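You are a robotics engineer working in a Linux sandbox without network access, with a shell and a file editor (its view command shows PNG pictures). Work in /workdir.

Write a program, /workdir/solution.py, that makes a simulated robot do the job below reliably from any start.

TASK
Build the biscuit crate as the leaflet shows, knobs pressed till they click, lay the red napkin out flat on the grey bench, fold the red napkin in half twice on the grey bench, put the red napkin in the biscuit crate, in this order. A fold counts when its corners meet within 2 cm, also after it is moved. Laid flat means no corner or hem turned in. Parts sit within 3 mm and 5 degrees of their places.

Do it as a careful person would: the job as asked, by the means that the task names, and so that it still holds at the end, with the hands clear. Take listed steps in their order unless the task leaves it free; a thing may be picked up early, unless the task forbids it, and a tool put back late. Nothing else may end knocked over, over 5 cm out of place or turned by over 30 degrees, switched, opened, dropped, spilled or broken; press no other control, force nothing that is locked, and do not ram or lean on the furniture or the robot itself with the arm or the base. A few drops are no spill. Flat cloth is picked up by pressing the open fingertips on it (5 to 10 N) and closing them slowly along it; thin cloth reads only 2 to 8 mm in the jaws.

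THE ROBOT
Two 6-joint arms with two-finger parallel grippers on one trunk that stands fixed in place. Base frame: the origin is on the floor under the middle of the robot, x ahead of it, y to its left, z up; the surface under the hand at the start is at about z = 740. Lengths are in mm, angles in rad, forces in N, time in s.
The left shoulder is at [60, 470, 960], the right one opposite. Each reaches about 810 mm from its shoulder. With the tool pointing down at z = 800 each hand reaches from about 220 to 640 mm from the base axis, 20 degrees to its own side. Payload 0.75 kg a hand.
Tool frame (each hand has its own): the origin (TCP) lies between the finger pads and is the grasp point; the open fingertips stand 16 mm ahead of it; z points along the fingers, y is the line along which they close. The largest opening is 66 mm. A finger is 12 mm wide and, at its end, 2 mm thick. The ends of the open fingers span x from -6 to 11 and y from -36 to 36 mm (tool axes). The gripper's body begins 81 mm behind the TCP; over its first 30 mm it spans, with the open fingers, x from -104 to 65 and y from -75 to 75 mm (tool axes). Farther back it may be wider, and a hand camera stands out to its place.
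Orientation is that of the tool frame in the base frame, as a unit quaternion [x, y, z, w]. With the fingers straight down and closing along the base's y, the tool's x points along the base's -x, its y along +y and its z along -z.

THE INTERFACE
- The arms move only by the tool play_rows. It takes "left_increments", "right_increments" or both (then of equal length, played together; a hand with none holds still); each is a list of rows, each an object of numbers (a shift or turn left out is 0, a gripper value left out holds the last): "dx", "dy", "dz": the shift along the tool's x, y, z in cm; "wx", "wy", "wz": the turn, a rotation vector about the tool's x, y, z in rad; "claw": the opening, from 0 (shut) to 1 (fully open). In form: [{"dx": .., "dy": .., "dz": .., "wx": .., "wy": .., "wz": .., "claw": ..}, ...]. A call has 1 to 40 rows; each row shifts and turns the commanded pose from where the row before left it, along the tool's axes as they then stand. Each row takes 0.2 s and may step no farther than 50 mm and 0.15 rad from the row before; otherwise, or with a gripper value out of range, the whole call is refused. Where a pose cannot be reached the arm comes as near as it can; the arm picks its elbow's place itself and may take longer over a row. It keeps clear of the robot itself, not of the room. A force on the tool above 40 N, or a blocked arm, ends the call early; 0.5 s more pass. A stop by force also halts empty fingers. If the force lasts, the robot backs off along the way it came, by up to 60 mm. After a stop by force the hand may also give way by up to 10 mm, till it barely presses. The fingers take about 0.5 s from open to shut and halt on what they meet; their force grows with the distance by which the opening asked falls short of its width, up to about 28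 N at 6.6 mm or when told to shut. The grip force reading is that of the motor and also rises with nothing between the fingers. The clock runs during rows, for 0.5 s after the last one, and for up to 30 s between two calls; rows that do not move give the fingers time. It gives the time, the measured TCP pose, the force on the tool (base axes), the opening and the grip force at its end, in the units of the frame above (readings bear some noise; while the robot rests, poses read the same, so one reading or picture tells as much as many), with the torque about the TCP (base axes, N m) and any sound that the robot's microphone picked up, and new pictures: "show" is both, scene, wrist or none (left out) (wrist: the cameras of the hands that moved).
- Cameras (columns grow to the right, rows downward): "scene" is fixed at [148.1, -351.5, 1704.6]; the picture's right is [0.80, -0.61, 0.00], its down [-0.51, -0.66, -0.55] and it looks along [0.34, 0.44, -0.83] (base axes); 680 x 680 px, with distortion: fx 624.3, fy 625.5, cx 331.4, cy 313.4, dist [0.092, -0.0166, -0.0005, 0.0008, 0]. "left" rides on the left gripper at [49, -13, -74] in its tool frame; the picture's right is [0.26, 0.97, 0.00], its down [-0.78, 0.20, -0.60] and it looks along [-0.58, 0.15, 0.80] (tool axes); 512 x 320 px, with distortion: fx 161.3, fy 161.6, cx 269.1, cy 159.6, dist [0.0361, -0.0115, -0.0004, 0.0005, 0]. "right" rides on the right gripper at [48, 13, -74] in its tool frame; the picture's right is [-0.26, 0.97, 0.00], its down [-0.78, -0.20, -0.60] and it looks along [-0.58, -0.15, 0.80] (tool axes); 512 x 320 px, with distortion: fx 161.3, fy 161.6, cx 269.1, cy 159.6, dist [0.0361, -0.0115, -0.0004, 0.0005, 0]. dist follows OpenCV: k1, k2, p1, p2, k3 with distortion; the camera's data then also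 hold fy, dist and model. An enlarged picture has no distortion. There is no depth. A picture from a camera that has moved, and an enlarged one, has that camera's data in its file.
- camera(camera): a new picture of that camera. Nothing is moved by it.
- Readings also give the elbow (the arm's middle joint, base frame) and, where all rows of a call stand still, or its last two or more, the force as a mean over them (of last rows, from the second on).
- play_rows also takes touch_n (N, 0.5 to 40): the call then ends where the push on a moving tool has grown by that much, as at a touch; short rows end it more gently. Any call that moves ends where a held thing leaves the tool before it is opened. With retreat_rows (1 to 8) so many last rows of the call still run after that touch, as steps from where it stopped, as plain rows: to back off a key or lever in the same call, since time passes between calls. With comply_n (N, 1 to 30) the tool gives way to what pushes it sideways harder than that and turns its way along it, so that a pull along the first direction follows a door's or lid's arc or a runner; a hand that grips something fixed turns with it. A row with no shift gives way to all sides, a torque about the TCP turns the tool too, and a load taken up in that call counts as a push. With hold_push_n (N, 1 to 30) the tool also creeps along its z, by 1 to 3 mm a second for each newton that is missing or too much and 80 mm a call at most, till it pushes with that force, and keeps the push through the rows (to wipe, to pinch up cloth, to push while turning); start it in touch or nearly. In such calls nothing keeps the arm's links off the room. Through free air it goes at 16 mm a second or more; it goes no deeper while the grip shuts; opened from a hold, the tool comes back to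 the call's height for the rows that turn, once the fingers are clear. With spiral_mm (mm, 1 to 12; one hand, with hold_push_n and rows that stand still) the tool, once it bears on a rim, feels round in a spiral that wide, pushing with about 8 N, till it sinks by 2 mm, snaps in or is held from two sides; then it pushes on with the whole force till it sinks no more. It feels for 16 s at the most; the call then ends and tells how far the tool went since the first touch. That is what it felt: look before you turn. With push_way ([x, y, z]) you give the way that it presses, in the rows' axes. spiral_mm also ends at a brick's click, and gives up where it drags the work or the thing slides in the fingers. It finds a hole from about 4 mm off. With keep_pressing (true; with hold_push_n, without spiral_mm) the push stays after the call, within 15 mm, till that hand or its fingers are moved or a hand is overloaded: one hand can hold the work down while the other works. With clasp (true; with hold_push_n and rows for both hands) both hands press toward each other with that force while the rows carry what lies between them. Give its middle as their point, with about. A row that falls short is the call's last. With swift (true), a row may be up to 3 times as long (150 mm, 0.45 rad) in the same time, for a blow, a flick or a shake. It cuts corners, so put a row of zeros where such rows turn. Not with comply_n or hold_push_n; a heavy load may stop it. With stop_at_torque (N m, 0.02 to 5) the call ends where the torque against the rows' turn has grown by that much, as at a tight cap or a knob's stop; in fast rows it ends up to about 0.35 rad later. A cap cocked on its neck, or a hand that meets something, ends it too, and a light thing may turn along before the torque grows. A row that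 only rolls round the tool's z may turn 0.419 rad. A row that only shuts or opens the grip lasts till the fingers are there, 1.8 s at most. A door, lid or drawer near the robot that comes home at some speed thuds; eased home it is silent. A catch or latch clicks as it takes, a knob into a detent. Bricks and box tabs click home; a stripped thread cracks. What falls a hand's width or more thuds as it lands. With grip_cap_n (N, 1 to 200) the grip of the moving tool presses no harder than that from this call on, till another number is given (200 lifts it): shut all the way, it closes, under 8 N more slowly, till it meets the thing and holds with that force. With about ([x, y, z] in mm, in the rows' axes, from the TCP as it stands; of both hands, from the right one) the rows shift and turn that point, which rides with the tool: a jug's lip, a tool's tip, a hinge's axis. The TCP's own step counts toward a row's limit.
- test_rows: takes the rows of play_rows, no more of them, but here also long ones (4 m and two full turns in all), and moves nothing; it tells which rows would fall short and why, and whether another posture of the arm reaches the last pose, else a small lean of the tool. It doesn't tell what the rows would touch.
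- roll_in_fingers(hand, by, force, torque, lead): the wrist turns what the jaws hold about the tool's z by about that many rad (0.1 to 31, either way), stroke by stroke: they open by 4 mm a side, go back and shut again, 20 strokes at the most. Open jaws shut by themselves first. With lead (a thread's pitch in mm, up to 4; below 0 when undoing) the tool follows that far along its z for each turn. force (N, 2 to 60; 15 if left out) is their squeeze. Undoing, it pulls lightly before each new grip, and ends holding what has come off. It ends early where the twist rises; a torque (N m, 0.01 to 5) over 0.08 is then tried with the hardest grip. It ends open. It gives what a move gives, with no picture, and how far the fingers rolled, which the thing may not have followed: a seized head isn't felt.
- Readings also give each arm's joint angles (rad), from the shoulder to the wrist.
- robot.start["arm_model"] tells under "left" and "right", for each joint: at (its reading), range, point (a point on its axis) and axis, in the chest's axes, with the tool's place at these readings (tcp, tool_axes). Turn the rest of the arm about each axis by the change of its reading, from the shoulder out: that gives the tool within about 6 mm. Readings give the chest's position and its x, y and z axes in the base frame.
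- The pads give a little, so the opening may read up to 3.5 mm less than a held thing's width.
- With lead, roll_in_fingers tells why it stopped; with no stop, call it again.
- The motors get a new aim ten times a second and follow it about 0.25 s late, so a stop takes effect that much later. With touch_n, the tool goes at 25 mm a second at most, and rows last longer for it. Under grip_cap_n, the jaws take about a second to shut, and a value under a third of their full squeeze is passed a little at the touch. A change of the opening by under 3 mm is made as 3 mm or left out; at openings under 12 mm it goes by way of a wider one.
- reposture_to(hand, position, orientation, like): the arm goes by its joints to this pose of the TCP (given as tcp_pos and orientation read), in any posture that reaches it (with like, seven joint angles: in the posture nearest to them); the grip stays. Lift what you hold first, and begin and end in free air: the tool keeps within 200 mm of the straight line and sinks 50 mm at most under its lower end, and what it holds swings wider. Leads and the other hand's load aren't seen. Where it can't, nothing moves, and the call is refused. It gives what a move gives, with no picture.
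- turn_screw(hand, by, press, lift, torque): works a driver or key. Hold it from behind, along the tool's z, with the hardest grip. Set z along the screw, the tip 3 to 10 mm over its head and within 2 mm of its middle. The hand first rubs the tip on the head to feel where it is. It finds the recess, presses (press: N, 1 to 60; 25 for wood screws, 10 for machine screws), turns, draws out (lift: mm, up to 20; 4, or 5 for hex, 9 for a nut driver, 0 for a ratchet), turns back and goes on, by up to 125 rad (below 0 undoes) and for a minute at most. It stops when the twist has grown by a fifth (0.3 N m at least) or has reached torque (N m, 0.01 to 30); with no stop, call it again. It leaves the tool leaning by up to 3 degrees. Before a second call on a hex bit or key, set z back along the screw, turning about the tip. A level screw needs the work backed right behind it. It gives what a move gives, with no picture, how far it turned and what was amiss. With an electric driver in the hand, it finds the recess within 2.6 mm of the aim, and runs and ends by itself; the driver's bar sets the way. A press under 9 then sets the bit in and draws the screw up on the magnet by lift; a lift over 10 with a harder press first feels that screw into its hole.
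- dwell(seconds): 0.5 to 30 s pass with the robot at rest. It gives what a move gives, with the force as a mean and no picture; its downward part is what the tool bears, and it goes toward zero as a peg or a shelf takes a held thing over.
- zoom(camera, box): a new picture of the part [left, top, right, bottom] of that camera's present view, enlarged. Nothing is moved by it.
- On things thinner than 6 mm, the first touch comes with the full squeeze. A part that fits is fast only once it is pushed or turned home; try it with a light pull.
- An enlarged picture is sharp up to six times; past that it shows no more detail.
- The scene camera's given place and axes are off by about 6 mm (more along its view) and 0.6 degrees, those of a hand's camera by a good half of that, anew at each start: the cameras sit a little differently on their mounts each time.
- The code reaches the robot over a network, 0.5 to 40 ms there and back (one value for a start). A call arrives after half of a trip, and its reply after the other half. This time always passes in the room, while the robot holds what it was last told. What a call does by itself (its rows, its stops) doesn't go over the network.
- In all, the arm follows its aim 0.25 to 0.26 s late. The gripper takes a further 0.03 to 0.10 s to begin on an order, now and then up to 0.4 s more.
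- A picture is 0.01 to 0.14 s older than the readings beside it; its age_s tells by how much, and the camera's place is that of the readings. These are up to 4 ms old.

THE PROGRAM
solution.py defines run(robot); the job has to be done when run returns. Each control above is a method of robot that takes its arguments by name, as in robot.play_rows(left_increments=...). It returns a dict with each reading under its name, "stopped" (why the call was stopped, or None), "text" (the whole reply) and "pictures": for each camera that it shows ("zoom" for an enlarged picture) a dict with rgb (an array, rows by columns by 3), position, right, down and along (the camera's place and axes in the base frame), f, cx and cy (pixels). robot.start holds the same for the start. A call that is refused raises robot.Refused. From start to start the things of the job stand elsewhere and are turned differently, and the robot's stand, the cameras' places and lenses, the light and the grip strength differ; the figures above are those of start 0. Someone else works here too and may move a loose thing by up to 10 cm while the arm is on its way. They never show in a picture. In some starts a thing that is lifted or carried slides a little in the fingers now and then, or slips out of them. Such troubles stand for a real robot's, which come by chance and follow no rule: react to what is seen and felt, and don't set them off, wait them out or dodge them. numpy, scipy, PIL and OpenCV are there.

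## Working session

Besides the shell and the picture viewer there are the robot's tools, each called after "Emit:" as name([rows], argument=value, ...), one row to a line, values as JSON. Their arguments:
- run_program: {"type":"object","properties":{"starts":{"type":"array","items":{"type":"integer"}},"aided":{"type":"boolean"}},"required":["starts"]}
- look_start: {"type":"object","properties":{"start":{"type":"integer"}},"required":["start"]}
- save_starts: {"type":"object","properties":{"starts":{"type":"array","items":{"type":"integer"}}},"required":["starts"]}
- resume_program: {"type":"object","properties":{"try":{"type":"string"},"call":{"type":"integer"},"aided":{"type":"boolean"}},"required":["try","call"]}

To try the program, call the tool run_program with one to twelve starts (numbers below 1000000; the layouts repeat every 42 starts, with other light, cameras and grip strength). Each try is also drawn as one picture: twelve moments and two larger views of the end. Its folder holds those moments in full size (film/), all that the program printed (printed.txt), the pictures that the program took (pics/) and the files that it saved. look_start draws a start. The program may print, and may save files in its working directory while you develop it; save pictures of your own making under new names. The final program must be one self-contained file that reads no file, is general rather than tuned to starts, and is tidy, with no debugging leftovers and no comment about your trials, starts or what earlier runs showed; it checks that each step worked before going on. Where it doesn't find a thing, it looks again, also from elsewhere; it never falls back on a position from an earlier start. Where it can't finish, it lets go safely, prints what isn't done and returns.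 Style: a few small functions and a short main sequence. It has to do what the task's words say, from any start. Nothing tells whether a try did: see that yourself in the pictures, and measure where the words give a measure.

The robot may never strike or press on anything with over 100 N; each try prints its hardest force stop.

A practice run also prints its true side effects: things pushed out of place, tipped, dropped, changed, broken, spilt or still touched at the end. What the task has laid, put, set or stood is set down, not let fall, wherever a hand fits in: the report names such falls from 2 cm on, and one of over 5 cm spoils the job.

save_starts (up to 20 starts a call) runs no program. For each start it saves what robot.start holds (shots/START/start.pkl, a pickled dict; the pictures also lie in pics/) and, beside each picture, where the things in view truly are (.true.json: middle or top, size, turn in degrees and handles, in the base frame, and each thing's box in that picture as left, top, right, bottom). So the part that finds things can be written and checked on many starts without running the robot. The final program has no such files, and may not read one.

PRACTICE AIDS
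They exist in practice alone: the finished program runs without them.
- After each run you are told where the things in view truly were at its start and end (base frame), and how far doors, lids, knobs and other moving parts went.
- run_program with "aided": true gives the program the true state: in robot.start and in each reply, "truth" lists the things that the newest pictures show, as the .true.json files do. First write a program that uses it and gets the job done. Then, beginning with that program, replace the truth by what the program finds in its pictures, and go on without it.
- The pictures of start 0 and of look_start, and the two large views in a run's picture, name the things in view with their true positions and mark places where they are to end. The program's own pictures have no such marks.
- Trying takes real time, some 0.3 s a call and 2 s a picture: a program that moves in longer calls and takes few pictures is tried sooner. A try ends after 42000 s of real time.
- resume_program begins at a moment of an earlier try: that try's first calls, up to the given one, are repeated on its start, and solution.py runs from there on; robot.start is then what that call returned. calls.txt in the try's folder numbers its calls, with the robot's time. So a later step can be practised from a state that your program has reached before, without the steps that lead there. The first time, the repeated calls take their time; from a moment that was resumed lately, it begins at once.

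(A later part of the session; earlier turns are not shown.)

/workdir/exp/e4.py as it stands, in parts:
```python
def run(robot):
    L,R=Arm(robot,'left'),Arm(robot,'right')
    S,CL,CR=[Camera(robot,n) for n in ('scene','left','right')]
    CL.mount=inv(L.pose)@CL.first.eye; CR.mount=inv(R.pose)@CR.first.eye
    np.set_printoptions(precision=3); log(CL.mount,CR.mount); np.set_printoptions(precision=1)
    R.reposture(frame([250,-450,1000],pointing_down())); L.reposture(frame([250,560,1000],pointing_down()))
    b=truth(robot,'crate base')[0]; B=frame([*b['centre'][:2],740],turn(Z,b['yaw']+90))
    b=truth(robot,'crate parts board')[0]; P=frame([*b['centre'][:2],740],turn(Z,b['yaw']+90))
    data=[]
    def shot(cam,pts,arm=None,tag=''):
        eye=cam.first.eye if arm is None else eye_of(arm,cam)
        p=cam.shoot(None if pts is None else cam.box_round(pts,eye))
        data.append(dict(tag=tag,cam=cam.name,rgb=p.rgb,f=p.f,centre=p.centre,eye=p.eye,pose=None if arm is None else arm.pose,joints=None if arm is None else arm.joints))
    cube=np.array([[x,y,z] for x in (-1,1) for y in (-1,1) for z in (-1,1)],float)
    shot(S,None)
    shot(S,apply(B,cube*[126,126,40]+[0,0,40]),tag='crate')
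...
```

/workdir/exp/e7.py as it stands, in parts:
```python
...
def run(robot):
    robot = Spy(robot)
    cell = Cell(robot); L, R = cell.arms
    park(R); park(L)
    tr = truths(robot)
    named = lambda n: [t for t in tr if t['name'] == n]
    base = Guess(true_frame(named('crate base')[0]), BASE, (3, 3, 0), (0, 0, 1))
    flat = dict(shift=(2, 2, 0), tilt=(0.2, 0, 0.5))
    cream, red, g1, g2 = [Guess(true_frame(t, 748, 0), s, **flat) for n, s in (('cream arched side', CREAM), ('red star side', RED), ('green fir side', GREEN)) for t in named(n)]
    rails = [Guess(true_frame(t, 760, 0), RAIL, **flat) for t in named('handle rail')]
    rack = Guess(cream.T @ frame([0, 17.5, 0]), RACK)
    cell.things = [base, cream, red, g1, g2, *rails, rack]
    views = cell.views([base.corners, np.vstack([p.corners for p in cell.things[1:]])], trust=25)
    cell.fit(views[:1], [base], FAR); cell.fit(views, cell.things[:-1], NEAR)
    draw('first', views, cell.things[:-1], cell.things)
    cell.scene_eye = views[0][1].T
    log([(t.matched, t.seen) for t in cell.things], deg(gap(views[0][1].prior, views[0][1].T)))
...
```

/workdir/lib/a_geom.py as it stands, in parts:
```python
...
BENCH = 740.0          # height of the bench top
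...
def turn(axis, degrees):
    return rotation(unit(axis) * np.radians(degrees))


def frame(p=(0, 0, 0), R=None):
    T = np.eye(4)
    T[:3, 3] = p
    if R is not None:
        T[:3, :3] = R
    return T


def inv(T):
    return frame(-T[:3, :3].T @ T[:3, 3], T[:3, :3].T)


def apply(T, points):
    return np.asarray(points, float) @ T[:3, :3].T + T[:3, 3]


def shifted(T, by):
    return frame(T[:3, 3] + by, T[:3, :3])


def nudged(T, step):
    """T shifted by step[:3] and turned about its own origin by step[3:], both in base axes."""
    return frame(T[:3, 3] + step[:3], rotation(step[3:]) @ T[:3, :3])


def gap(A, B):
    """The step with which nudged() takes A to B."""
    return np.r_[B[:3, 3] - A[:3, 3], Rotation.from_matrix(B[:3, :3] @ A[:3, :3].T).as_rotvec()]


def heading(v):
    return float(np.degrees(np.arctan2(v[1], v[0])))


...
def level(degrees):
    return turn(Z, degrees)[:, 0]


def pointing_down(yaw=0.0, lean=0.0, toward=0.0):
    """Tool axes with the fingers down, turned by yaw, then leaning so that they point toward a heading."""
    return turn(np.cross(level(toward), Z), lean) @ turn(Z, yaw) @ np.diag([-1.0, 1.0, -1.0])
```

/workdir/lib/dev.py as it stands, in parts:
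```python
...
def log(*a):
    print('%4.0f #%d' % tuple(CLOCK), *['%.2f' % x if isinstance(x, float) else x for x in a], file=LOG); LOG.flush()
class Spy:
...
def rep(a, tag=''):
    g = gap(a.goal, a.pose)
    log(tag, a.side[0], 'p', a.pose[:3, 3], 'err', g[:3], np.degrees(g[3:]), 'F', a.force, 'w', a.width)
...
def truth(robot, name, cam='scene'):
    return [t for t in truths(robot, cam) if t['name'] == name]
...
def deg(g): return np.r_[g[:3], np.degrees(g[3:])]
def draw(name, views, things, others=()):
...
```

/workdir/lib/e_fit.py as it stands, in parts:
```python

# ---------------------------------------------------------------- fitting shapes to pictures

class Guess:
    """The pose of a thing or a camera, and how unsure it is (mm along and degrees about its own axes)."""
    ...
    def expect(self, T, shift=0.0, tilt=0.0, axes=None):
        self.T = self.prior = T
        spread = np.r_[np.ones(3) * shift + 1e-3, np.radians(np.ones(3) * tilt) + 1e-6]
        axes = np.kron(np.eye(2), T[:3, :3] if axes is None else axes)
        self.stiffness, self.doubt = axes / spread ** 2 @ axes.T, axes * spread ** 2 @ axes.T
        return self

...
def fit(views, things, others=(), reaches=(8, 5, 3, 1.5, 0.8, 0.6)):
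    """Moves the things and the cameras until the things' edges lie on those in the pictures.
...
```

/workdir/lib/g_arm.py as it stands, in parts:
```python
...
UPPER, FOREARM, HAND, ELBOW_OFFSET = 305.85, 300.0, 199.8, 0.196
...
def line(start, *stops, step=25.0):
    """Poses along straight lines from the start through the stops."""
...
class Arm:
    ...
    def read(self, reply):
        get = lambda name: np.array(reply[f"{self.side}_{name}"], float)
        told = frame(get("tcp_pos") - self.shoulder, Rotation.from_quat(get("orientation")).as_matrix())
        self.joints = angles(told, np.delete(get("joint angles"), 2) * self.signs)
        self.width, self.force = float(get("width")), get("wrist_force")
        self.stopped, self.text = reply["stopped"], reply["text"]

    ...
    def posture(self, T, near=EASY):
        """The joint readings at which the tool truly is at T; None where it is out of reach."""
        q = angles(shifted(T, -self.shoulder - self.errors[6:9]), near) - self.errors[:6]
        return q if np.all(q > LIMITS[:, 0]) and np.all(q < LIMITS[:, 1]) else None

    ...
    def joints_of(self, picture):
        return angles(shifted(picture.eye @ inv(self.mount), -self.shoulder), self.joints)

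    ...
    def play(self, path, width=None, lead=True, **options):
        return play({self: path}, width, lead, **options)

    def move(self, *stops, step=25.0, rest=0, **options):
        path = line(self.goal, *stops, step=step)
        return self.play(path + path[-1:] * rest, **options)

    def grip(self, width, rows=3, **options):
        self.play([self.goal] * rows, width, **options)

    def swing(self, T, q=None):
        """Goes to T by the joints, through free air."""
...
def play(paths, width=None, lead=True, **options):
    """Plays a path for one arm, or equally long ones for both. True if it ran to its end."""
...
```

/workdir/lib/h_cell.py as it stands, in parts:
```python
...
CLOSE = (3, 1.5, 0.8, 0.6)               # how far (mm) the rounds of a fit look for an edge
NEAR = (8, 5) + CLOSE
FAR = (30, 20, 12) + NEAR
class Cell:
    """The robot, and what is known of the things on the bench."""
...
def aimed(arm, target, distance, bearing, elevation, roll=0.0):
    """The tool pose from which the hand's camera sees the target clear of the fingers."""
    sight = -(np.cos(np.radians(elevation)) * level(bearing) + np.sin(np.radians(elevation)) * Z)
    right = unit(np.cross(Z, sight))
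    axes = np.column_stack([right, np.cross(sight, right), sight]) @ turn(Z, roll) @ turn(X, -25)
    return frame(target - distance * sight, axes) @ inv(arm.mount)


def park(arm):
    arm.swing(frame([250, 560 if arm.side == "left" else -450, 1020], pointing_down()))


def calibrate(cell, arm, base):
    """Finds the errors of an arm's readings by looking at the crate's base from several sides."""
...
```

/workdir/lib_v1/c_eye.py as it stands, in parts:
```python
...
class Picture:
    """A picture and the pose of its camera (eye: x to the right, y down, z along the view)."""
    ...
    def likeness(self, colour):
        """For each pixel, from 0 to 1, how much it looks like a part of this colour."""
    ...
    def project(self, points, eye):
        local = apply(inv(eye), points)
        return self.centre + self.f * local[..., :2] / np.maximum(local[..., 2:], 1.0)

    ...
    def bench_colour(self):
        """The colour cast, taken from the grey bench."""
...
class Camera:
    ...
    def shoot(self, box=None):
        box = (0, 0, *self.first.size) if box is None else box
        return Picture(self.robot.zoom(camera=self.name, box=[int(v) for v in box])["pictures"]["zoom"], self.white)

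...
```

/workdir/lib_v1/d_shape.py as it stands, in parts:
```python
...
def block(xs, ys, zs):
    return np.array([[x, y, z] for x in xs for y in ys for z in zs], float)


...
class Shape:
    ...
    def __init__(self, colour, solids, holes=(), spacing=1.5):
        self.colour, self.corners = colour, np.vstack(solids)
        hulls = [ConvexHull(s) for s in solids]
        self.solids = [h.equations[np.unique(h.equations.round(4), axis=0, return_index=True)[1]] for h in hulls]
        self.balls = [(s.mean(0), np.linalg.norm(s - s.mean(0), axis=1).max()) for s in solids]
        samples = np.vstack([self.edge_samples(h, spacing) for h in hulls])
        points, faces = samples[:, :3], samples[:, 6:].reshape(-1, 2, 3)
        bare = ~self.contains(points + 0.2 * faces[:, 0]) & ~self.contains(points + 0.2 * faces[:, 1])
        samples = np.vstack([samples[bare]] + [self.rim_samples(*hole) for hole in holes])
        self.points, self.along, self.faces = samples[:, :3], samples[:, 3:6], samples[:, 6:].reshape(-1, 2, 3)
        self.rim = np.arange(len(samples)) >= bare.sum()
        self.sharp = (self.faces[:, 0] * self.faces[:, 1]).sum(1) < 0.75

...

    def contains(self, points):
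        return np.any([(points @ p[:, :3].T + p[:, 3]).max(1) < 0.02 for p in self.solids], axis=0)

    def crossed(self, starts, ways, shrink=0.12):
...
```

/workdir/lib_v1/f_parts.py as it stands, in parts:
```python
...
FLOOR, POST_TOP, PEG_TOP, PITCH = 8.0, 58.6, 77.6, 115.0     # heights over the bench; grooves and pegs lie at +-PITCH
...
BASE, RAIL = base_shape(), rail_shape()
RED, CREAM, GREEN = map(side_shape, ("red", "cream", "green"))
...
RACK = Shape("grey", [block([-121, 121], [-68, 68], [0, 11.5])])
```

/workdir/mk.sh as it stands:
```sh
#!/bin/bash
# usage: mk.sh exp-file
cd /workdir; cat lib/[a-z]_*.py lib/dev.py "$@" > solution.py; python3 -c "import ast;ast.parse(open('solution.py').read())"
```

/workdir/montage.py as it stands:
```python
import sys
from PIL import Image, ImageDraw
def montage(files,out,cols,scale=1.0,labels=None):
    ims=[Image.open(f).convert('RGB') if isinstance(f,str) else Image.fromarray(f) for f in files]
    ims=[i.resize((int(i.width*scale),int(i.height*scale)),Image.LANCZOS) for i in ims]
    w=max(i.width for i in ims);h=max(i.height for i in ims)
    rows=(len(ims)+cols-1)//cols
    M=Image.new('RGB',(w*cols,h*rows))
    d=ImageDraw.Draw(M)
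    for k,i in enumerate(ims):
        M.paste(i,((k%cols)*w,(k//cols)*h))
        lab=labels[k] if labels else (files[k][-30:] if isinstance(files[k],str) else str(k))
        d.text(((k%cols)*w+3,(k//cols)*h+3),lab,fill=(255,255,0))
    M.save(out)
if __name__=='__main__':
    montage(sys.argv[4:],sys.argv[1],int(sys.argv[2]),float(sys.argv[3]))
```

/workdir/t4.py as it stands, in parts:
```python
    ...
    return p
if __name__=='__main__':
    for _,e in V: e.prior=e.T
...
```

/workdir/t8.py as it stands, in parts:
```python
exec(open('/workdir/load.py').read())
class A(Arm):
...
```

View /workdir/tmp/m1.png

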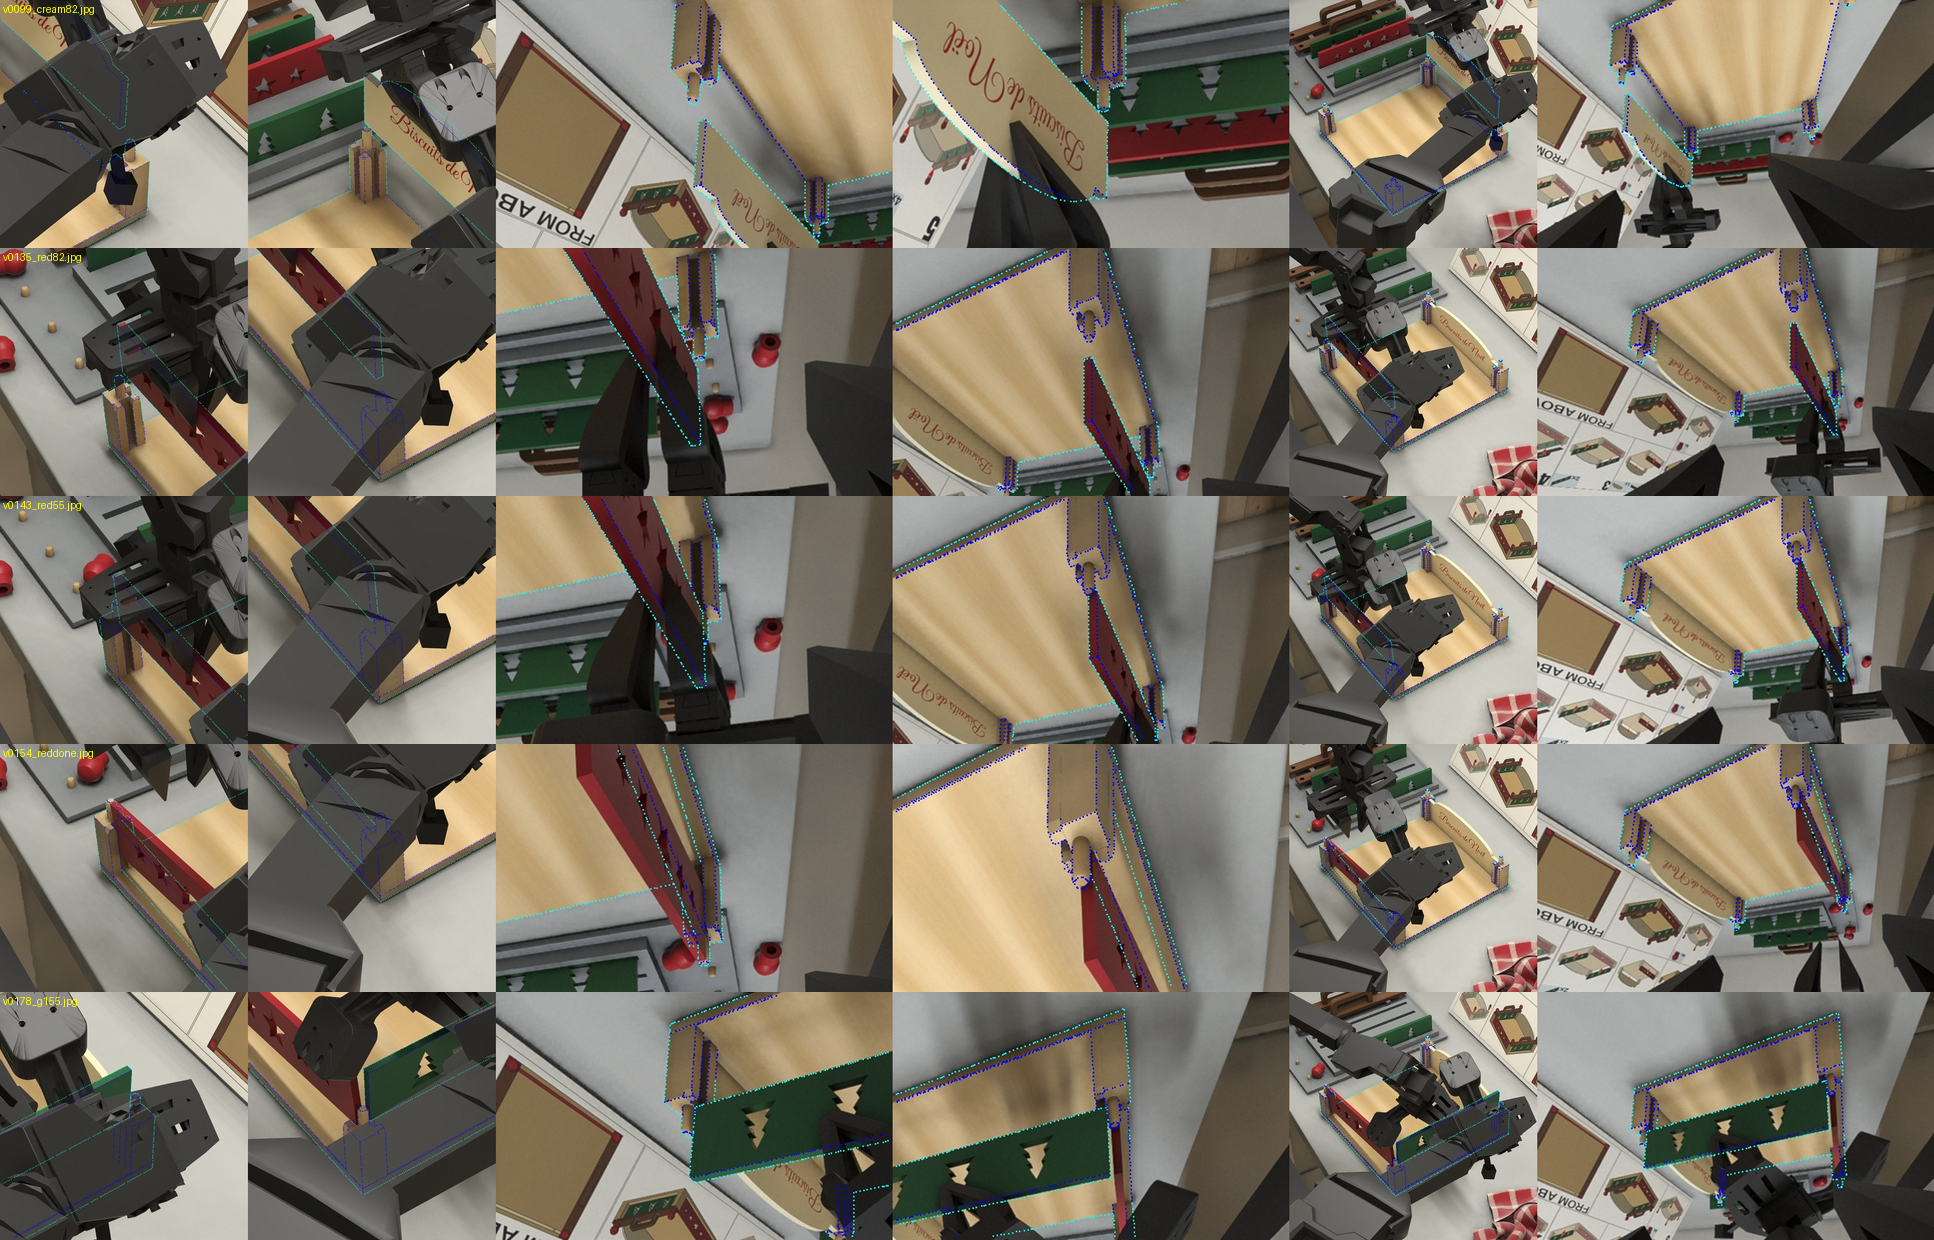

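```bash
cd /workdir; cat > t9.py <<'EOF'
exec(open('/workdir/load.py').read())
sh=np.array([60,470,960.])
def span(p,lean,toward):
    w=p-HAND*pointing_down(0,lean,toward)[:,2]-sh; return np.linalg.norm(w)
def need(x,y,yaw,ml=30,kl=35):
    B=frame([x,y,740],turn(Z,yaw)); r=[]
    far=apply(B,[115,0,8+63+95]); r.append(min(span(far,l,yaw-90) for l in (0,ml)))
    rt=apply(B,[0,-115,58+36+45]); r.append(min(span(rt,l,yaw) for l in (0,ml)))
    rt=apply(B,[0,-115,8+41+95]); r.append(min(span(rt,l,yaw) for l in (0,ml)))
    pg=apply(B,[115,-115,66+18+50]); r.append(span(pg,kl,heading(pg-sh)))
    return np.array(r)
for s in range(42):
    T=json.load(open(f'shots/{s}/pics/000_scene.true.json'))['things']
    b=[t for t in T if t['name']=='crate base'][0]; x,y,_=b['centre']; yaw=b['yaw']+90
    bd=[t for t in T if t['name']=='crate parts board']
    kn=[tuple(int(v) for v in t['centre'][:2]) for t in T if 'knob' in t['name'] and t['centre'][1]<300]
    best=min(((np.hypot(dx,dy)+abs(dw)*2,dx,dy,dw) for dx in range(-120,10,5) for dy in range(-10,120,5) for dw in (0,) if need(x+dx,y+dy,yaw+dw).max()<578),default=None)
    print(s,(x,y,yaw),need(x,y,yaw).round(),best[1:],bd and (bd[0]['centre'][1]-112,bd[0]['yaw']+90),kn)
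EOF
python3 t9.py
```

```text
0 (485.0, 131.0, 5.0) [590. 579. 579. 597.] (-15, 15, 0) (310.0, 2.0) [(288, 263)]
1 (428.0, 26.0, 2.0) [600. 632. 632. 628.] (-25, 50, 0) (291.0, 4.0) [(369, 271)]
2 (460.0, 90.0, -10.0) [622. 561. 561. 602.] (-35, 30, 0) (278.0, 0.0) [(280, 243)]
3 (493.0, 64.0, 12.0) [609. 654. 655. 644.] (-45, 65, 0) (278.0, 0.0) [(268, 248)]
4 (402.0, 104.0, -3.0) [549. 539. 540. 554.] (0, 0, 0) (278.0, 0.0) [(364, 251)]
5 (435.0, 98.0, 7.0) [556. 584. 585. 581.] (-5, 5, 0) (275.0, 3.0) []
6 (427.0, 42.0, -1.0) [598. 610. 610. 617.] (-25, 30, 0) (278.0, 0.0) []
7 (476.0, 62.0, 6.0) [610. 633. 634. 635.] (-45, 40, 0) [] [(361, 208), (282, 258)]
8 (453.0, 37.0, -4.0) [629. 618. 619. 638.] (-40, 45, 0) (278.0, 0.0) [(321, 252)]
9 (463.0, 80.0, -8.0) [625. 576. 577. 612.] (-45, 20, 0) (282.0, -3.0) [(316, 277)]
10 (442.0, 86.0, 16.0) [544. 618. 619. 590.] (-15, 40, 0) (271.0, -1.0) []
11 (474.0, 113.0, -8.0) [619. 554. 555. 597.] (-40, 15, 0) (324.0, 4.0) []
12 (414.0, 117.0, -3.0) [553. 533. 534. 553.] (0, 0, 0) (283.0, -5.0) [(286, 292)]
13 (464.0, 87.0, -11.0) [629. 563. 563. 607.] (-40, 35, 0) (310.0, 0.0) [(377, 285)]
14 (452.0, 79.0, -1.0) [599. 589. 590. 607.] (-25, 20, 0) (289.0, -2.0) []
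15 (454.0, 101.0, 12.0) [558. 603. 603. 591.] (-10, 25, 0) (276.0, 1.0) [(343, 290)]
16 (457.0, 93.0, 9.0) [572. 604. 605. 599.] (-20, 20, 0) [] [(300, 259)]
17 (476.0, 106.0, 7.0) [588. 599. 599. 606.] (-20, 20, 0) (278.0, 0.0) [(304, 263)]
18 (475.0, 59.0, 1.0) [624. 623. 623. 637.] (-45, 40, 0) (281.0, 6.0) [(284, 276)]
19 (437.0, 102.0, -16.0) [610. 523. 524. 575.] (-30, 15, 0) (278.0, 0.0) []
20 (462.0, 97.0, 0.0) [597. 581. 582. 601.] (-20, 15, 0) (275.0, 0.0) [(291, 257)]
21 (463.0, 107.0, -12.0) [621. 543. 543. 591.] (-40, 20, 0) (291.0, -3.0) []
22 (481.0, 47.0, 4.0) [627. 643. 644. 649.] (-55, 50, 0) (301.0, -2.0) [(309, 257)]
23 (407.0, 86.0, 8.0) [535. 583. 584. 569.] (-5, 5, 0) (298.0, 2.0) []
24 (417.0, 35.0, -2.0) [596. 609. 610. 615.] (-30, 25, 0) (293.0, 6.0) [(292, 245)]
25 (408.0, 79.0, 5.0) [547. 583. 584. 575.] (-5, 5, 0) (278.0, -1.0) []
26 (446.0, 95.0, 0.0) [584. 575. 576. 591.] (-10, 10, 0) (278.0, 0.0) []
27 (496.0, 105.0, -16.0) [659. 552. 552. 613.] (-75, 35, 0) (285.0, 3.0) []
28 (404.0, 66.0, 8.0) [543. 600. 600. 581.] (-15, 20, 0) (278.0, 0.0) [(407, 263)]
29 (446.0, 82.0, -2.0) [595. 581. 582. 600.] (-20, 15, 0) (278.0, 0.0) [(418, 258)]
30 (470.0, 69.0, 12.0) [586. 638. 639. 624.] (-30, 55, 0) (274.0, -5.0) [(303, 270)]
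31 (446.0, 48.0, 5.0) [595. 627. 628. 624.] (-25, 45, 0) (291.0, 5.0) []
32 (493.0, 104.0, 2.0) [616. 597. 598. 620.] (-30, 30, 0) (359.0, -1.0) []
33 (443.0, 49.0, -1.0) [607. 611. 611. 622.] (-35, 30, 0) (272.0, -3.0) [(277, 286)]
34 (490.0, 48.0, -10.0) [668. 611. 612. 653.] (-75, 55, 0) (267.0, 1.0) [(331, 298)]
35 (489.0, 43.0, 5.0) [633. 653. 654. 657.] (-60, 55, 0) (286.0, 0.0) [(285, 259)]
36 (430.0, 54.0, -21.0) [640. 549. 550. 604.] (-50, 40, 0) (278.0, 0.0) [(285, 261), (499, 269)]
37 (442.0, 73.0, 7.0) [574. 609. 609. 603.] (-15, 30, 0) (278.0, 0.0) [(292, 259)]
38 (494.0, 142.0, -6.0) [620. 547. 548. 593.] (-40, 20, 0) (305.0, 0.0) []
39 (436.0, 73.0, 18.0) [540. 630. 631. 593.] (-30, 45, 0) (279.0, -1.0) [(284, 294)]
40 (426.0, 28.0, 8.0) [582. 643. 644. 623.] (-30, 60, 0) (290.0, 0.0) [(328, 238)]
41 (496.0, 184.0, -2.0) [598. 526. 527. 571.] (-20, 5, 0) (350.0, 4.0) [(318, 286)]
```

```bash
cd /workdir; python3 - <<'EOF'
s=open('lib/d_shape.py').read()
s=s.replace("        self.balls =","        self.vertices = [h.points[h.vertices] for h in hulls]\n        self.balls =")
s=s.replace('''    def contains(self, points):
        return np.any([(points @ p[:, :3].T + p[:, 3]).max(1) < 0.02 for p in self.solids], axis=0)
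''','''    def distance(self, points):
        """About how far each point lies outside the shape."""
        return np.min([(points @ p[:, :3].T + p[:, 3]).max(1) for p in self.solids], axis=0)
''')
s=s.replace("bare = ~self.contains(points + 0.2 * faces[:, 0]) & ~self.contains(points + 0.2 * faces[:, 1])","bare = (self.distance(points + 0.2 * faces[:, 0]) > 0.02) & (self.distance(points + 0.2 * faces[:, 1]) > 0.02)")
open('lib/d_shape.py','w').write(s)
EOF
cat >> lib/e_fit.py <<'EOF'


def paint(things, to_pixels, eye, size):
    """A picture of the things as the eye sees them: in each pixel the number of the thing, or -1."""
    canvas = np.full(size[::-1], -1, np.int16)
    solids = [(k, apply(thing.T, vertices)) for k, thing in enumerate(things) for vertices in thing.shape.vertices]
    for k, points in sorted(solids, key=lambda s: -np.linalg.norm(s[1].mean(0) - eye[:3, 3]) - 1e3 * (s[1][:, 2].max() < BENCH + 9)):
        cv2.fillConvexPoly(canvas, cv2.convexHull(np.round((to_pixels(points) - 0.5) * 8).astype(np.int32)), k, shift=3)
    return canvas


def search(picture, eye, things, reach, yaws, cell=2.5):
    """Shifts and turns a group of things over the bench to where its colours suit the picture best. Gives that score."""
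    middle = np.vstack([t.corners for t in things]).mean(0)
    half = int(max(np.linalg.norm(t.corners - middle, axis=1).max() for t in things) / cell) + 25
    span = np.arange(-half - int(reach / cell), half + int(reach / cell)) * cell + cell / 2
    plane = middle + span[None, :, None] * X + span[:, None, None] * Y
    at = (picture.project(plane, eye) - 0.5).astype(np.float32)
    flat = lambda image: cv2.remap(image, at, None, cv2.INTER_LINEAR)
    free = flat(1 - picture.likeness("robot"))
    signs = {colour: (2 * flat(picture.likeness(colour)) - 1) * free for colour in {t.shape.colour for t in things} - {"grey"}}
    on_plane = lambda p: (eye[:2, 3] + (p - eye[:3, 3])[:, :2] * ((middle[2] - eye[2, 3]) / (p[:, 2:] - eye[2, 3])) - middle[:2]) / cell + half
    best = (-np.inf, None)
    for yaw in yaws:
        motion = frame(middle, turn(Z, yaw)) @ frame(-middle)
        labels = paint([Guess(motion @ t.T, t.shape) for t in things], on_plane, eye, (2 * half, 2 * half))
        ring = cv2.dilate(np.uint8(labels >= 0), np.ones((11, 11))) & (labels < 0)
        score = 0
        for colour, sign in signs.items():
            own = np.isin(labels, [k for k, t in enumerate(things) if t.shape.colour == colour])
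            weights = own / max(own.sum(), 200) - 0.5 * ring / ring.sum()
            score = score + cv2.matchTemplate(sign, weights.astype(np.float32), cv2.TM_CCORR) / (1.5 * len(signs))
        _, top, _, (column, row) = cv2.minMaxLoc(score)
        best = max(best, (top, shifted(motion, (np.array([column, row, int(reach / cell)]) - int(reach / cell)) * cell)), key=lambda b: b[0])
    for thing in things:
        thing.T = best[1] @ thing.T
    return best[0]
EOF
cat > t10.py <<'EOF'
exec(open('/workdir/load.py').read())
def undist(d):
    K=np.array([[d['f'],0,d['cx']-.5],[0,d.get('fy',d['f']),d['cy']-.5],[0,0,1]]); K2=K.copy(); K2[1,1]=d['f']
    return dict(d,rgb=cv2.undistort(np.asarray(d['rgb']),K,np.array(d['dist']),None,K2))
def start_pic(s):
    st=pickle.load(open(f'shots/{s}/start.pkl','rb')); d=undist(st['pictures']['scene'])
    return Picture(d,Picture(d).bench_colour()), json.load(open(f'shots/{s}/pics/000_scene.true.json'))['things']
def kit(T):
    return [Guess(T@frame([25,y,z]),s) for s,y,z in ((GREEN,-90,8),(CREAM,-55,8),(RED,-20,8),(GREEN,15,8),(RAIL,53,20),(RAIL,96,20))]
if __name__=='__main__':
  stats={}
  for s in range(45):
    p,T=start_pic(s); t0=time.time()
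    base=Guess(frame([450,100,740]),BASE); sb=search(p,p.eye,[base],250,range(-45,45,3))
    parts=kit(frame([450,400,740])); sp=search(p,p.eye,parts,220,range(-30,31,3))
    b=[t for t in T if t['name']=='crate base'][0]; c=[t for t in T if t['name']=='cream arched side']
    r=''
    if c: c=c[0]; r=(parts[1].T[:2,3]-c['centre'][:2]).round(),round(heading(parts[1].T[:3,0])-c['yaw'])
    eye=Guess(p.eye,None,6,.6)
    for g in parts: g.expect(g.T,(5,5,0),(.2,0,2))
    base.expect(base.T,(8,8,0),(0,0,3))
    rack=Guess(parts[1].T@frame([0,17.5,0]),RACK)
    print(s,'base %.2f'%sb,(base.T[:2,3]-b['centre'][:2]).round(),round(heading(base.T[:3,0])-b['yaw']-90),'parts %.2f'%sp,r,'%.1fs'%(time.time()-t0),end=' ')
    fit([(p,eye)],[base]+parts,[rack],(12,8,5,3,2,2))
    print([round(g.share,2) for g in [base]+parts])
    lab=paint([base]+parts+[rack],lambda x:p.project(x,eye.T),eye.T,tuple(p.size))
    for k,g in enumerate([base]+parts):
        m=cv2.erode(np.uint8(lab==k),np.ones((3,3)))>0; m&=p.likeness('robot')<0.3
        if m.sum()>20: stats.setdefault(g.shape.colour,[]).append(np.c_[p.redness[m],p.warmth[m],p.smooth.max(2)[m],p.likeness(g.shape.colour)[m]])
  im=np.full((700,900,3),255,np.uint8)
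  for c,col in (('wood',(230,160,0)),('cream',(0,120,255)),('red',(255,0,0)),('green',(0,150,0)),('brown',(90,40,0))):
    v=np.vstack([x[np.random.randint(len(x),size=150)] for x in stats[c]])
    print(c,np.percentile(v,[5,25,50,75,95],axis=0).T.round(2).tolist())
    for r,w,_,_ in v: cv2.circle(im,(int(300+r*400),int(500-w*350)),0,col,-1)
  for r in np.arange(-.6,1.5,.2): cv2.putText(im,'%.1f'%r,(int(300+r*400)-10,690),0,.4,(0,0,0)); cv2.line(im,(int(300+r*400),0),(int(300+r*400),680),(220,220,220))
  for w in np.arange(-.4,1.5,.2): cv2.putText(im,'%.1f'%w,(0,int(500-w*350)),0,.4,(0,0,0)); cv2.line(im,(30,int(500-w*350)),(900,int(500-w*350)),(220,220,220))
  Image.fromarray(im).save('tmp/m1.png')
EOF
python3 t10.py
```

```text
0 base 0.27 [-10. -11.] 1 parts 0.66 (array([-11., -12.]), 1) 0.4s [0.55, 0.65, 0.9, 0.91, 0.65, 0.78, 0.89]
1 base 0.51 [-11.  12.] 1 parts 0.62 (array([-14.,   8.]), -1) 0.4s [0.51, 0.55, 0.86, 0.84, 0.45, 0.64, 0.71]
2 base 0.69 [ -0. -10.] 1 parts 0.35 (array([ -2., -12.]), 0) 0.4s [0.59, 0.28, 0.73, 0.78, 0.31, 0.48, 0.45]
3 base 0.79 [-1.  1.] 0 parts 0.44 (array([0., 0.]), 0) 0.4s [0.61, 0.47, 0.77, 0.87, 0.49, 0.56, 0.58]
4 base 0.93 [10. 11.] 0 parts 0.40 (array([12., 12.]), 0) 0.4s [0.8, 0.63, 0.28, 0.17, 0.49, 0.41, 0.44]
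5 base 0.41 [-18. -10.] -1 parts 0.22 (array([-19., -19.]), 0) 0.4s [0.45, 0.17, 0.54, 0.34, 0.47, 0.44, 0.65]
6 base 0.53 [8. 0.] 1 parts 0.63 (array([8., 0.]), 0) 0.4s [0.5, 0.92, 0.94, 0.95, 0.71, 0.63, 0.57]
7 base 0.74 [-1. -7.] 0 parts 0.39 (array([ -3., -12.]), -2) 0.4s [0.55, 0.4, 0.57, 0.85, 0.7, 0.69, 0.61]
8 base 0.34 [-11.   3.] -2 parts 0.49 (array([-8., -2.]), 0) 0.4s [0.53, 0.81, 0.86, 0.96, 0.45, 0.32, 0.47]
9 base 0.64 [4. 2.] -1 parts 0.54 (array([5., 1.]), 0) 0.4s [0.56, 0.6, 0.94, 0.96, 0.62, 0.41, 0.49]
10 base 0.49 [-5.  7.] -1 parts 0.43 (array([-4.,  7.]), 1) 0.4s [0.38, 0.26, 0.52, 0.7, 0.52, 0.62, 0.66]
11 base 0.50 [-14.  -8.] -1 parts 0.59 (array([-11.,  -5.]), -1) 0.4s [0.46, 0.77, 0.88, 0.88, 0.67, 0.72, 0.62]
12 base 0.54 [13. 20.] 0 parts 0.63 (array([17., 27.]), -1) 0.4s [0.45, 0.67, 0.79, 0.95, 0.6, 0.5, 0.59]
13 base 0.32 [8. 8.] 2 parts 0.62 (array([ 6., 16.]), 0) 0.4s [0.54, 0.51, 0.9, 0.94, 0.57, 0.57, 0.57]
14 base 0.51 [-10.  14.] 1 parts 0.44 (array([-13.,  15.]), 2) 0.4s [0.44, 0.27, 0.74, 0.56, 0.82, 0.54, 0.9]
15 base 0.66 [ 1. 14.] 0 parts 0.53 (array([-2., 12.]), -1) 0.4s [0.61, 0.56, 0.67, 0.44, 0.57, 0.52, 0.85]
16 base 0.50 [-12.  -3.] 0 parts 0.50 (array([-18., -12.]), 0) 0.4s [0.52, 0.23, 0.7, 0.53, 0.7, 0.57, 0.76]
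17 base 0.28 [11.  7.] 2 parts 0.58 (array([10., 10.]), 0) 0.4s [0.54, 0.51, 0.89, 0.96, 0.64, 0.46, 0.56]
18 base 0.68 [ 2. -6.] -1 parts 0.63 (array([  3., -11.]), 0) 0.4s [0.46, 0.49, 0.85, 0.71, 0.47, 0.66, 0.78]
19 base 0.50 [15.  5.] 1 parts 0.57 (array([18., 10.]), 0) 0.4s [0.45, 0.51, 0.59, 0.23, 0.67, 0.46, 0.74]
20 base 0.36 [-2. 16.] 0 parts 0.45 (array([ 0., 18.]), 0) 0.4s [0.46, 0.33, 0.62, 0.43, 0.71, 0.59, 0.7]
21 base 0.34 [ -6. -12.] 0 parts 0.57 (array([ -8., -14.]), 0) 0.4s [0.63, 0.64, 0.95, 0.82, 0.5, 0.57, 0.58]
22 base 0.80 [-4.  6.] -1 parts 0.31 (array([-6.,  6.]), -1) 0.4s [0.57, 0.29, 0.33, 0.42, 0.71, 0.44, 0.74]
23 base 0.43 [-102.   14.] -17 parts 0.44 (array([3., 4.]), 1) 0.4s [0.08, 0.7, 0.83, 0.69, 0.42, 0.3, 0.34]
24 base 0.68 [15.  2.] -1 parts 0.53 (array([18.,  2.]), 0) 0.4s [0.61, 0.74, 0.88, 0.5, 0.64, 0.46, 0.66]
25 base 0.24 [-1. 16.] 1 parts 0.68 (array([-2., 21.]), 1) 0.4s [0.47, 0.65, 0.95, 0.97, 0.59, 0.76, 0.75]
26 base 0.29 [-21. -10.] 0 parts 0.53 (array([-25., -20.]), 0) 0.4s [0.48, 0.55, 0.72, 0.92, 0.68, 0.74, 0.67]
27 base 0.33 [-1. -3.] 1 parts 0.31 (array([-2., -3.]), 0) 0.4s [0.6, 0.84, 0.59, 0.93, 0.96, 0.47, 0.4]
28 base 0.35 [-17.  -1.] -2 parts 0.14 (array([-21.,   0.]), 3) 0.4s [0.49, 0.22, 0.37, 0.26, 0.37, 0.32, 0.26]
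29 base 0.32 [-21.  -7.] -1 parts 0.41 (array([-22., -15.]), 0) 0.4s [0.35, 0.49, 0.93, 0.82, 0.43, 0.47, 0.47]
30 base 0.63 [5. 4.] 0 parts 0.65 (array([7., 6.]), -1) 0.4s [0.59, 0.75, 0.76, 0.96, 0.65, 0.76, 0.77]
31 base 0.31 [-4. 10.] 1 parts 0.63 (array([-5.,  8.]), 1) 0.4s [0.6, 0.95, 0.93, 0.96, 0.79, 0.73, 0.61]
32 base 0.36 [-10.   4.] -2 parts 0.58 (array([-7.,  5.]), 1) 0.4s [0.52, 0.44, 0.91, 0.78, 0.56, 0.58, 0.59]
33 base 0.65 [ 12. -12.] -2 parts 0.48 (array([ 14., -15.]), 0) 0.4s [0.52, 0.44, 0.91, 0.97, 0.55, 0.66, 0.65]
34 base 0.81 [ -0. -21.] 1 parts 0.59 (array([ -1., -38.]), -1) 0.4s [0.84, 0.86, 0.88, 0.53, 0.77, 0.46, 0.79]
35 base 0.68 [-2. -5.] 1 parts 0.57 (array([ 0., -6.]), 0) 0.4s [0.52, 0.43, 0.93, 0.96, 0.54, 0.76, 0.79]
36 base 0.56 [-10.  18.] 0 parts 0.51 (array([-10.,  22.]), 0) 0.4s [0.48, 0.61, 0.51, 0.27, 0.64, 0.4, 0.63]
37 base 0.74 [28.  7.] -1 parts 0.55 (array([30.,  8.]), 0) 0.4s [0.65, 0.68, 0.62, 0.36, 0.63, 0.41, 0.63]
38 base 0.32 [13. -5.] 0 parts 0.35 (array([16., -4.]), 0) 0.4s [0.52, 0.33, 0.58, 0.37, 0.54, 0.47, 0.8]
39 base 0.50 [-1.  5.] 0 parts 0.50 (array([-4.,  6.]), 1) 0.4s [0.56, 0.44, 0.89, 0.89, 0.5, 0.68, 0.74]
40 base 0.64 [16. 12.] 1 parts 0.64 (array([18., 13.]), 0) 0.4s [0.54, 0.59, 0.87, 0.54, 0.69, 0.61, 0.71]
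41 base 0.24 [  2. -12.] 2 parts 0.57 (array([ -3., -11.]), -1) 0.4s [0.45, 0.69, 0.91, 0.85, 0.55, 0.64, 0.57]
42 base 0.37 [-13.  -8.] 1 parts 0.65 (array([-12., -10.]), -2) 0.4s [0.66, 0.56, 0.91, 0.91, 0.72, 0.8, 0.68]
43 base 0.41 [4. 7.] 1 parts 0.64 (array([1., 3.]), -1) 0.4s [0.52, 0.87, 0.93, 0.96, 0.7, 0.72, 0.68]
44 base 0.39 [-20. -15.] -2 parts 0.37 (array([-22., -28.]), 0) 0.4s [0.37, 0.32, 0.65, 0.44, 0.76, 0.51, 0.64]
wood [[-0.01, 0.03, 0.12, 0.15, 0.19], [-0.03, 0.13, 0.36, 0.43, 0.51], [69.83, 123.16, 202.51, 233.83, 254.55], [0.0, 0.05, 1.0, 1.0, 1.0]]
cream [[-0.01, 0.03, 0.05, 0.07, 0.18], [-0.02, 0.18, 0.22, 0.26, 0.36], [73.51, 98.84, 121.57, 157.43, 218.62], [0.0, 0.35, 1.0, 1.0, 1.0]]
red [[0.11, 0.82, 0.97, 1.1, 1.25], [0.11, 0.83, 0.96, 1.08, 1.24], [51.11, 69.34, 91.27, 123.16, 162.92], [0.0, 1.0, 1.0, 1.0, 1.0]]
green [[-0.63, -0.55, -0.47, -0.26, 0.01], [-0.2, -0.14, -0.1, -0.05, 0.03], [34.27, 49.15, 66.61, 85.75, 122.25], [0.0, 0.76, 1.0, 1.0, 1.0]]
brown [[0.11, 0.25, 0.29, 0.32, 0.38], [0.21, 0.45, 0.54, 0.61, 0.76], [38.73, 55.58, 78.52, 101.11, 128.28], [0.0, 0.71, 1.0, 1.0, 1.0]]
```

View /workdir/tmp/m1.png

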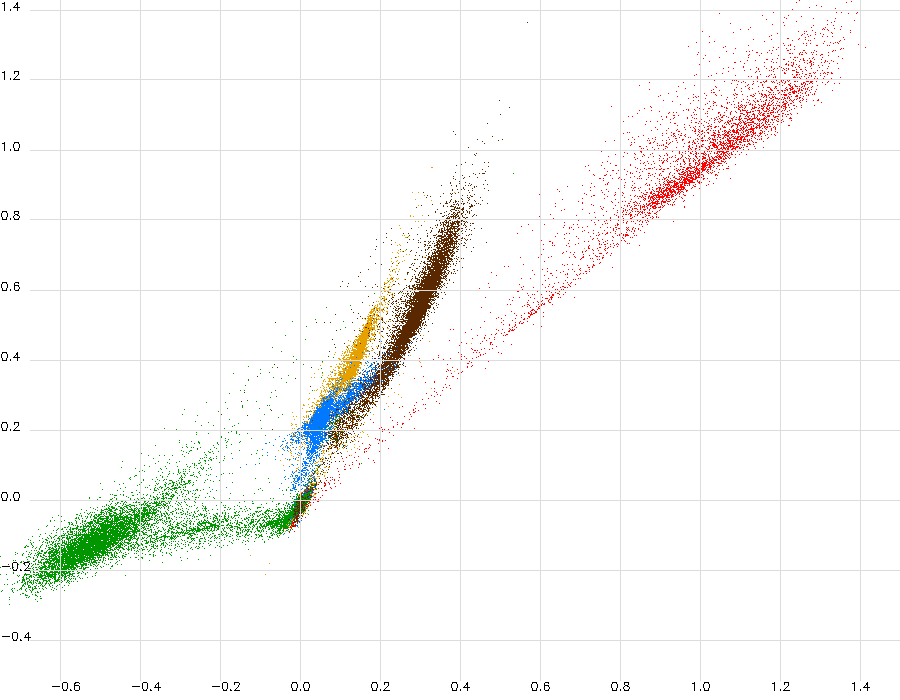

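```bash
cd /workdir; cat > lib/i_find.py <<'EOF'


# ---------------------------------------------------------------- finding the parts

KIT = ((GREEN, -90, 8), (CREAM, -55, 8), (RED, -20, 8), (GREEN, 15, 8), (RAIL, 53, 20), (RAIL, 96, 20))   # as they stand on their board


def survey(cell):
    """Finds the base and the board of parts, and with them the scene camera's true place."""
    picture = cell.scene.shoot()
    base = Guess(frame([450, 100, BENCH]), BASE)
    parts = [Guess(frame([475, 400 + y, BENCH + z]), shape) for shape, y, z in KIT]
    rack = Guess(parts[1].T @ frame(17.5 * Y), RACK)
    scores = search(picture, picture.eye, [base], 250, range(-45, 45, 3)), search(picture, picture.eye, parts + [rack], 220, range(-30, 31, 3))
    cell.things = [base, *parts, rack]
    views = cell.views([base.corners, np.vstack([p.corners for p in parts])], trust=25)
    for reaches in (NEAR, CLOSE):
        base.expect(base.T, (8, 8, 0), (0, 0, 3))
        for part in parts:
            part.expect(part.T, (8, 8, 0), (0.2, 0, 2))
        cell.fit(views, [base, *parts], reaches)
    rack.T = parts[1].T @ frame(17.5 * Y)
    cell.scene_eye = views[0][1].T
    draw('survey', views, cell.things[:-1], cell.things)
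    log('survey', *scores, [round(t.share, 2) for t in cell.things], deg(gap(views[0][1].prior, views[0][1].T)))
    return base, parts
EOF
cat > exp/e8.py <<'EOF'


def rel(part, seat, h=115):
    D = inv(seat) @ part.T
    return (apply(D, [[-h, 0, 0], [h, 0, 0]]) - [[-h, 0, 0], [h, 0, 0]]).ravel(), np.degrees(gap(np.eye(4), D)[3:])

def plan(arm, part, seat, height, ups):
    best = None
    for flip, half, lean in itertools.product((0, 180), (0, 180), (0, 10, -10, 20, -20, 30, -30, 40, -40)):
        hold = frame([0, 0, height], turn(Y, lean) @ pointing_down(flip))
        S = seat @ frame(R=turn(Z, half))
        qs = [arm.posture(shifted(T @ hold, up * Z)) for T in (part.T, S) for up in (0, ups)]
        if any(q is None for q in qs): continue
        cost = abs(lean) / 10 + sum(3 * max(0, 1.0 - q[2]) + 0.1 * abs(q[5]) + 3 * max(0, 0.5 - q[4]) for q in qs)
        if best is None or cost < best[0]: best = cost, hold, S, (flip, half, lean)
    log('plan', best[0], best[3])
    return best[1:3]

def observe(cell, part, base, tag):
    L, R = cell.arms
    ends = [apply(part.T, block([x - 25, x + 25], [-20, 20], [-50, 30])) for x in (-105, 105)]
    views = cell.views(ends + [np.vstack([part.corners, base.corners])], [R], False)
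    L.joints = L.joints_of(L.camera.shoot())
    part.expect(part.T, (4, 1, 4), (0.7, 3, 0.7)); base.expect(base.T, (3, 3, 0), (0, 0, 1))
    cell.fit(views, [part, base])
    draw(tag, views, [part, base], cell.things)
    log('obs', tag, part.share, base.share, 'part', deg(gap(part.prior, part.T)), 'base', deg(gap(base.prior, base.T))[[0, 1, 5]])

def keep(views): return [dict(rgb=p.rgb, f=p.f, centre=p.centre, eye=e.T) for p, e in views]

def run(robot):
    robot = Spy(robot)
    cell = Cell(robot); L, R = cell.arms
    park(R); park(L)
    base, parts = survey(cell)
    calibrate(cell, L, base); park(L); calibrate(cell, R, base)
    out = {'hand': [], 'knob': []}
    R.swing(aimed(R, np.array([380, 130, 960.]), 330, -100, 10))
    for yaw, w in ((80, 66), (80, 0), (-10, 66), (170, 66), (-100, 30)):
        T = frame([380, 130, 920], pointing_down(yaw))
        if L.posture(T) is None: continue
        L.swing(T); L.grip(w, 4)
        v = cell.views([apply(T, block([-110, 110], [-80, 80], [20, -200])), apply(T, block([-40, 40], [-40, 40], [20, -50]))], [R], False)
        out['hand'].append((L.pose, L.width, keep(v)))
    park(R); L.grip(66)
    for t in truth(robot, 'red corner knob')[:4]:
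        c = np.array(t['centre'])
        T = frame(c + [0, 0, 110], pointing_down(heading(c - L.shoulder)))
        L.swing(T); L.grip(66, 1)
        out['knob'].append((t, keep(cell.views([c + block([-16, 16], [-16, 16], [-16, 16])], [L]))))
    pickle.dump(out, open('out.pkl', 'wb'))
    goal = frame([398, 75, BENCH], turn(Z, -3))
    hold = frame([-PITCH, PITCH, 45], pointing_down(0))
    L.swing(shifted(base.T @ hold, 110 * Z)); L.move(shifted(base.T @ hold, 65 * Z), width=46, rest=1)
    L.move(base.T @ hold, step=8, rest=1); L.grip(0, 4); rep(L, 'post')
    L.play([T @ hold for T in line(base.T, goal, step=5)] + [goal @ hold] * 2); rep(L, 'dragged')
    L.grip(46); L.move(shifted(L.goal, 110 * Z)); park(L)
    base.expect(goal, (15, 15, 0), (0, 0, 6)); cell.fit(cell.views([base.corners]), [base], FAR); log('base', base.share, deg(gap(goal, base.T)))
    R.swing(aimed(R, base.T[:3, 3] + 40 * Z, 400, -110, 36))
    for name, part, side in (('railR', parts[4], -1), ('railL', parts[5], 1)):
        place = frame([0, side * PITCH, POST_TOP])
        hold, seat = plan(L, part, base.T @ place, 35, 60)
        place = inv(base.T) @ seat
        L.swing(shifted(part.T @ hold, 120 * Z))
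        L.move(shifted(part.T @ hold, 45 * Z), width=28, rest=1); rep(L, 'above')
        L.move(part.T @ hold, step=8, rest=1); rep(L, 'at')
        L.grip(0, 4); rep(L, 'shut')
        hold = inv(part.T) @ L.pose; log('hold', hold[:3, 3]); hold[1, 3] = 0
        L.move(shifted(L.goal, 25 * Z), step=6); rep(L, 'out')
        L.move(shifted(L.goal, 80 * Z)); rep(L, 'lifted')
        at = lambda up: shifted(base.T @ place @ hold, up * Z)
        L.swing(at(60))
        for attempt in range(4):
            L.move(at(34), step=8, rest=2); rep(L, 'hover')
            part.T = L.pose @ inv(hold); observe(cell, part, base, name)
            hold = inv(part.T) @ L.pose; log('hold', hold[:3, 3], 'rel', *rel(part, base.T @ place))
            L.trim += 0.5 * (L.q - L.joints)
            L.move(at(24), step=4, rest=3); rep(L, 'low')
            L.move(at(12), step=2, rest=2); rep(L, 'in?')
            part.T = L.pose @ inv(hold); observe(cell, part, base, name + 'in'); r = rel(part, base.T @ place); log('rel', *r)
            if max(r[0][2], r[0][5]) > 15.5:
                T = L.goal
                L.play([nudged(T, np.r_[2.5 * level(a) * min(1, a / 540), 0, 0, 0.008 * np.sin(np.radians(a * 0.6))]) for a in range(0, 1080, 45)] + [T, T], lead=False); rep(L, 'wiggled')
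                part.T = L.pose @ inv(hold); observe(cell, part, base, name + 'wig'); r = rel(part, base.T @ place); log('rel', *r)
            if max(r[0][2], r[0][5]) <= 15.5: break
            L.move(shifted(L.goal, 35 * Z), step=6)
        L.move(at(-4), step=4, rest=2); rep(L, 'down')
        L.grip(30, 3)
        L.move(shifted(L.goal, 70 * Z))
        part.T = base.T @ place
        observe(cell, part, base, name + 'done'); log('rel', *rel(part, base.T @ place))
EOF
./mk.sh exp/e8.py
```

```text
(no output)
```

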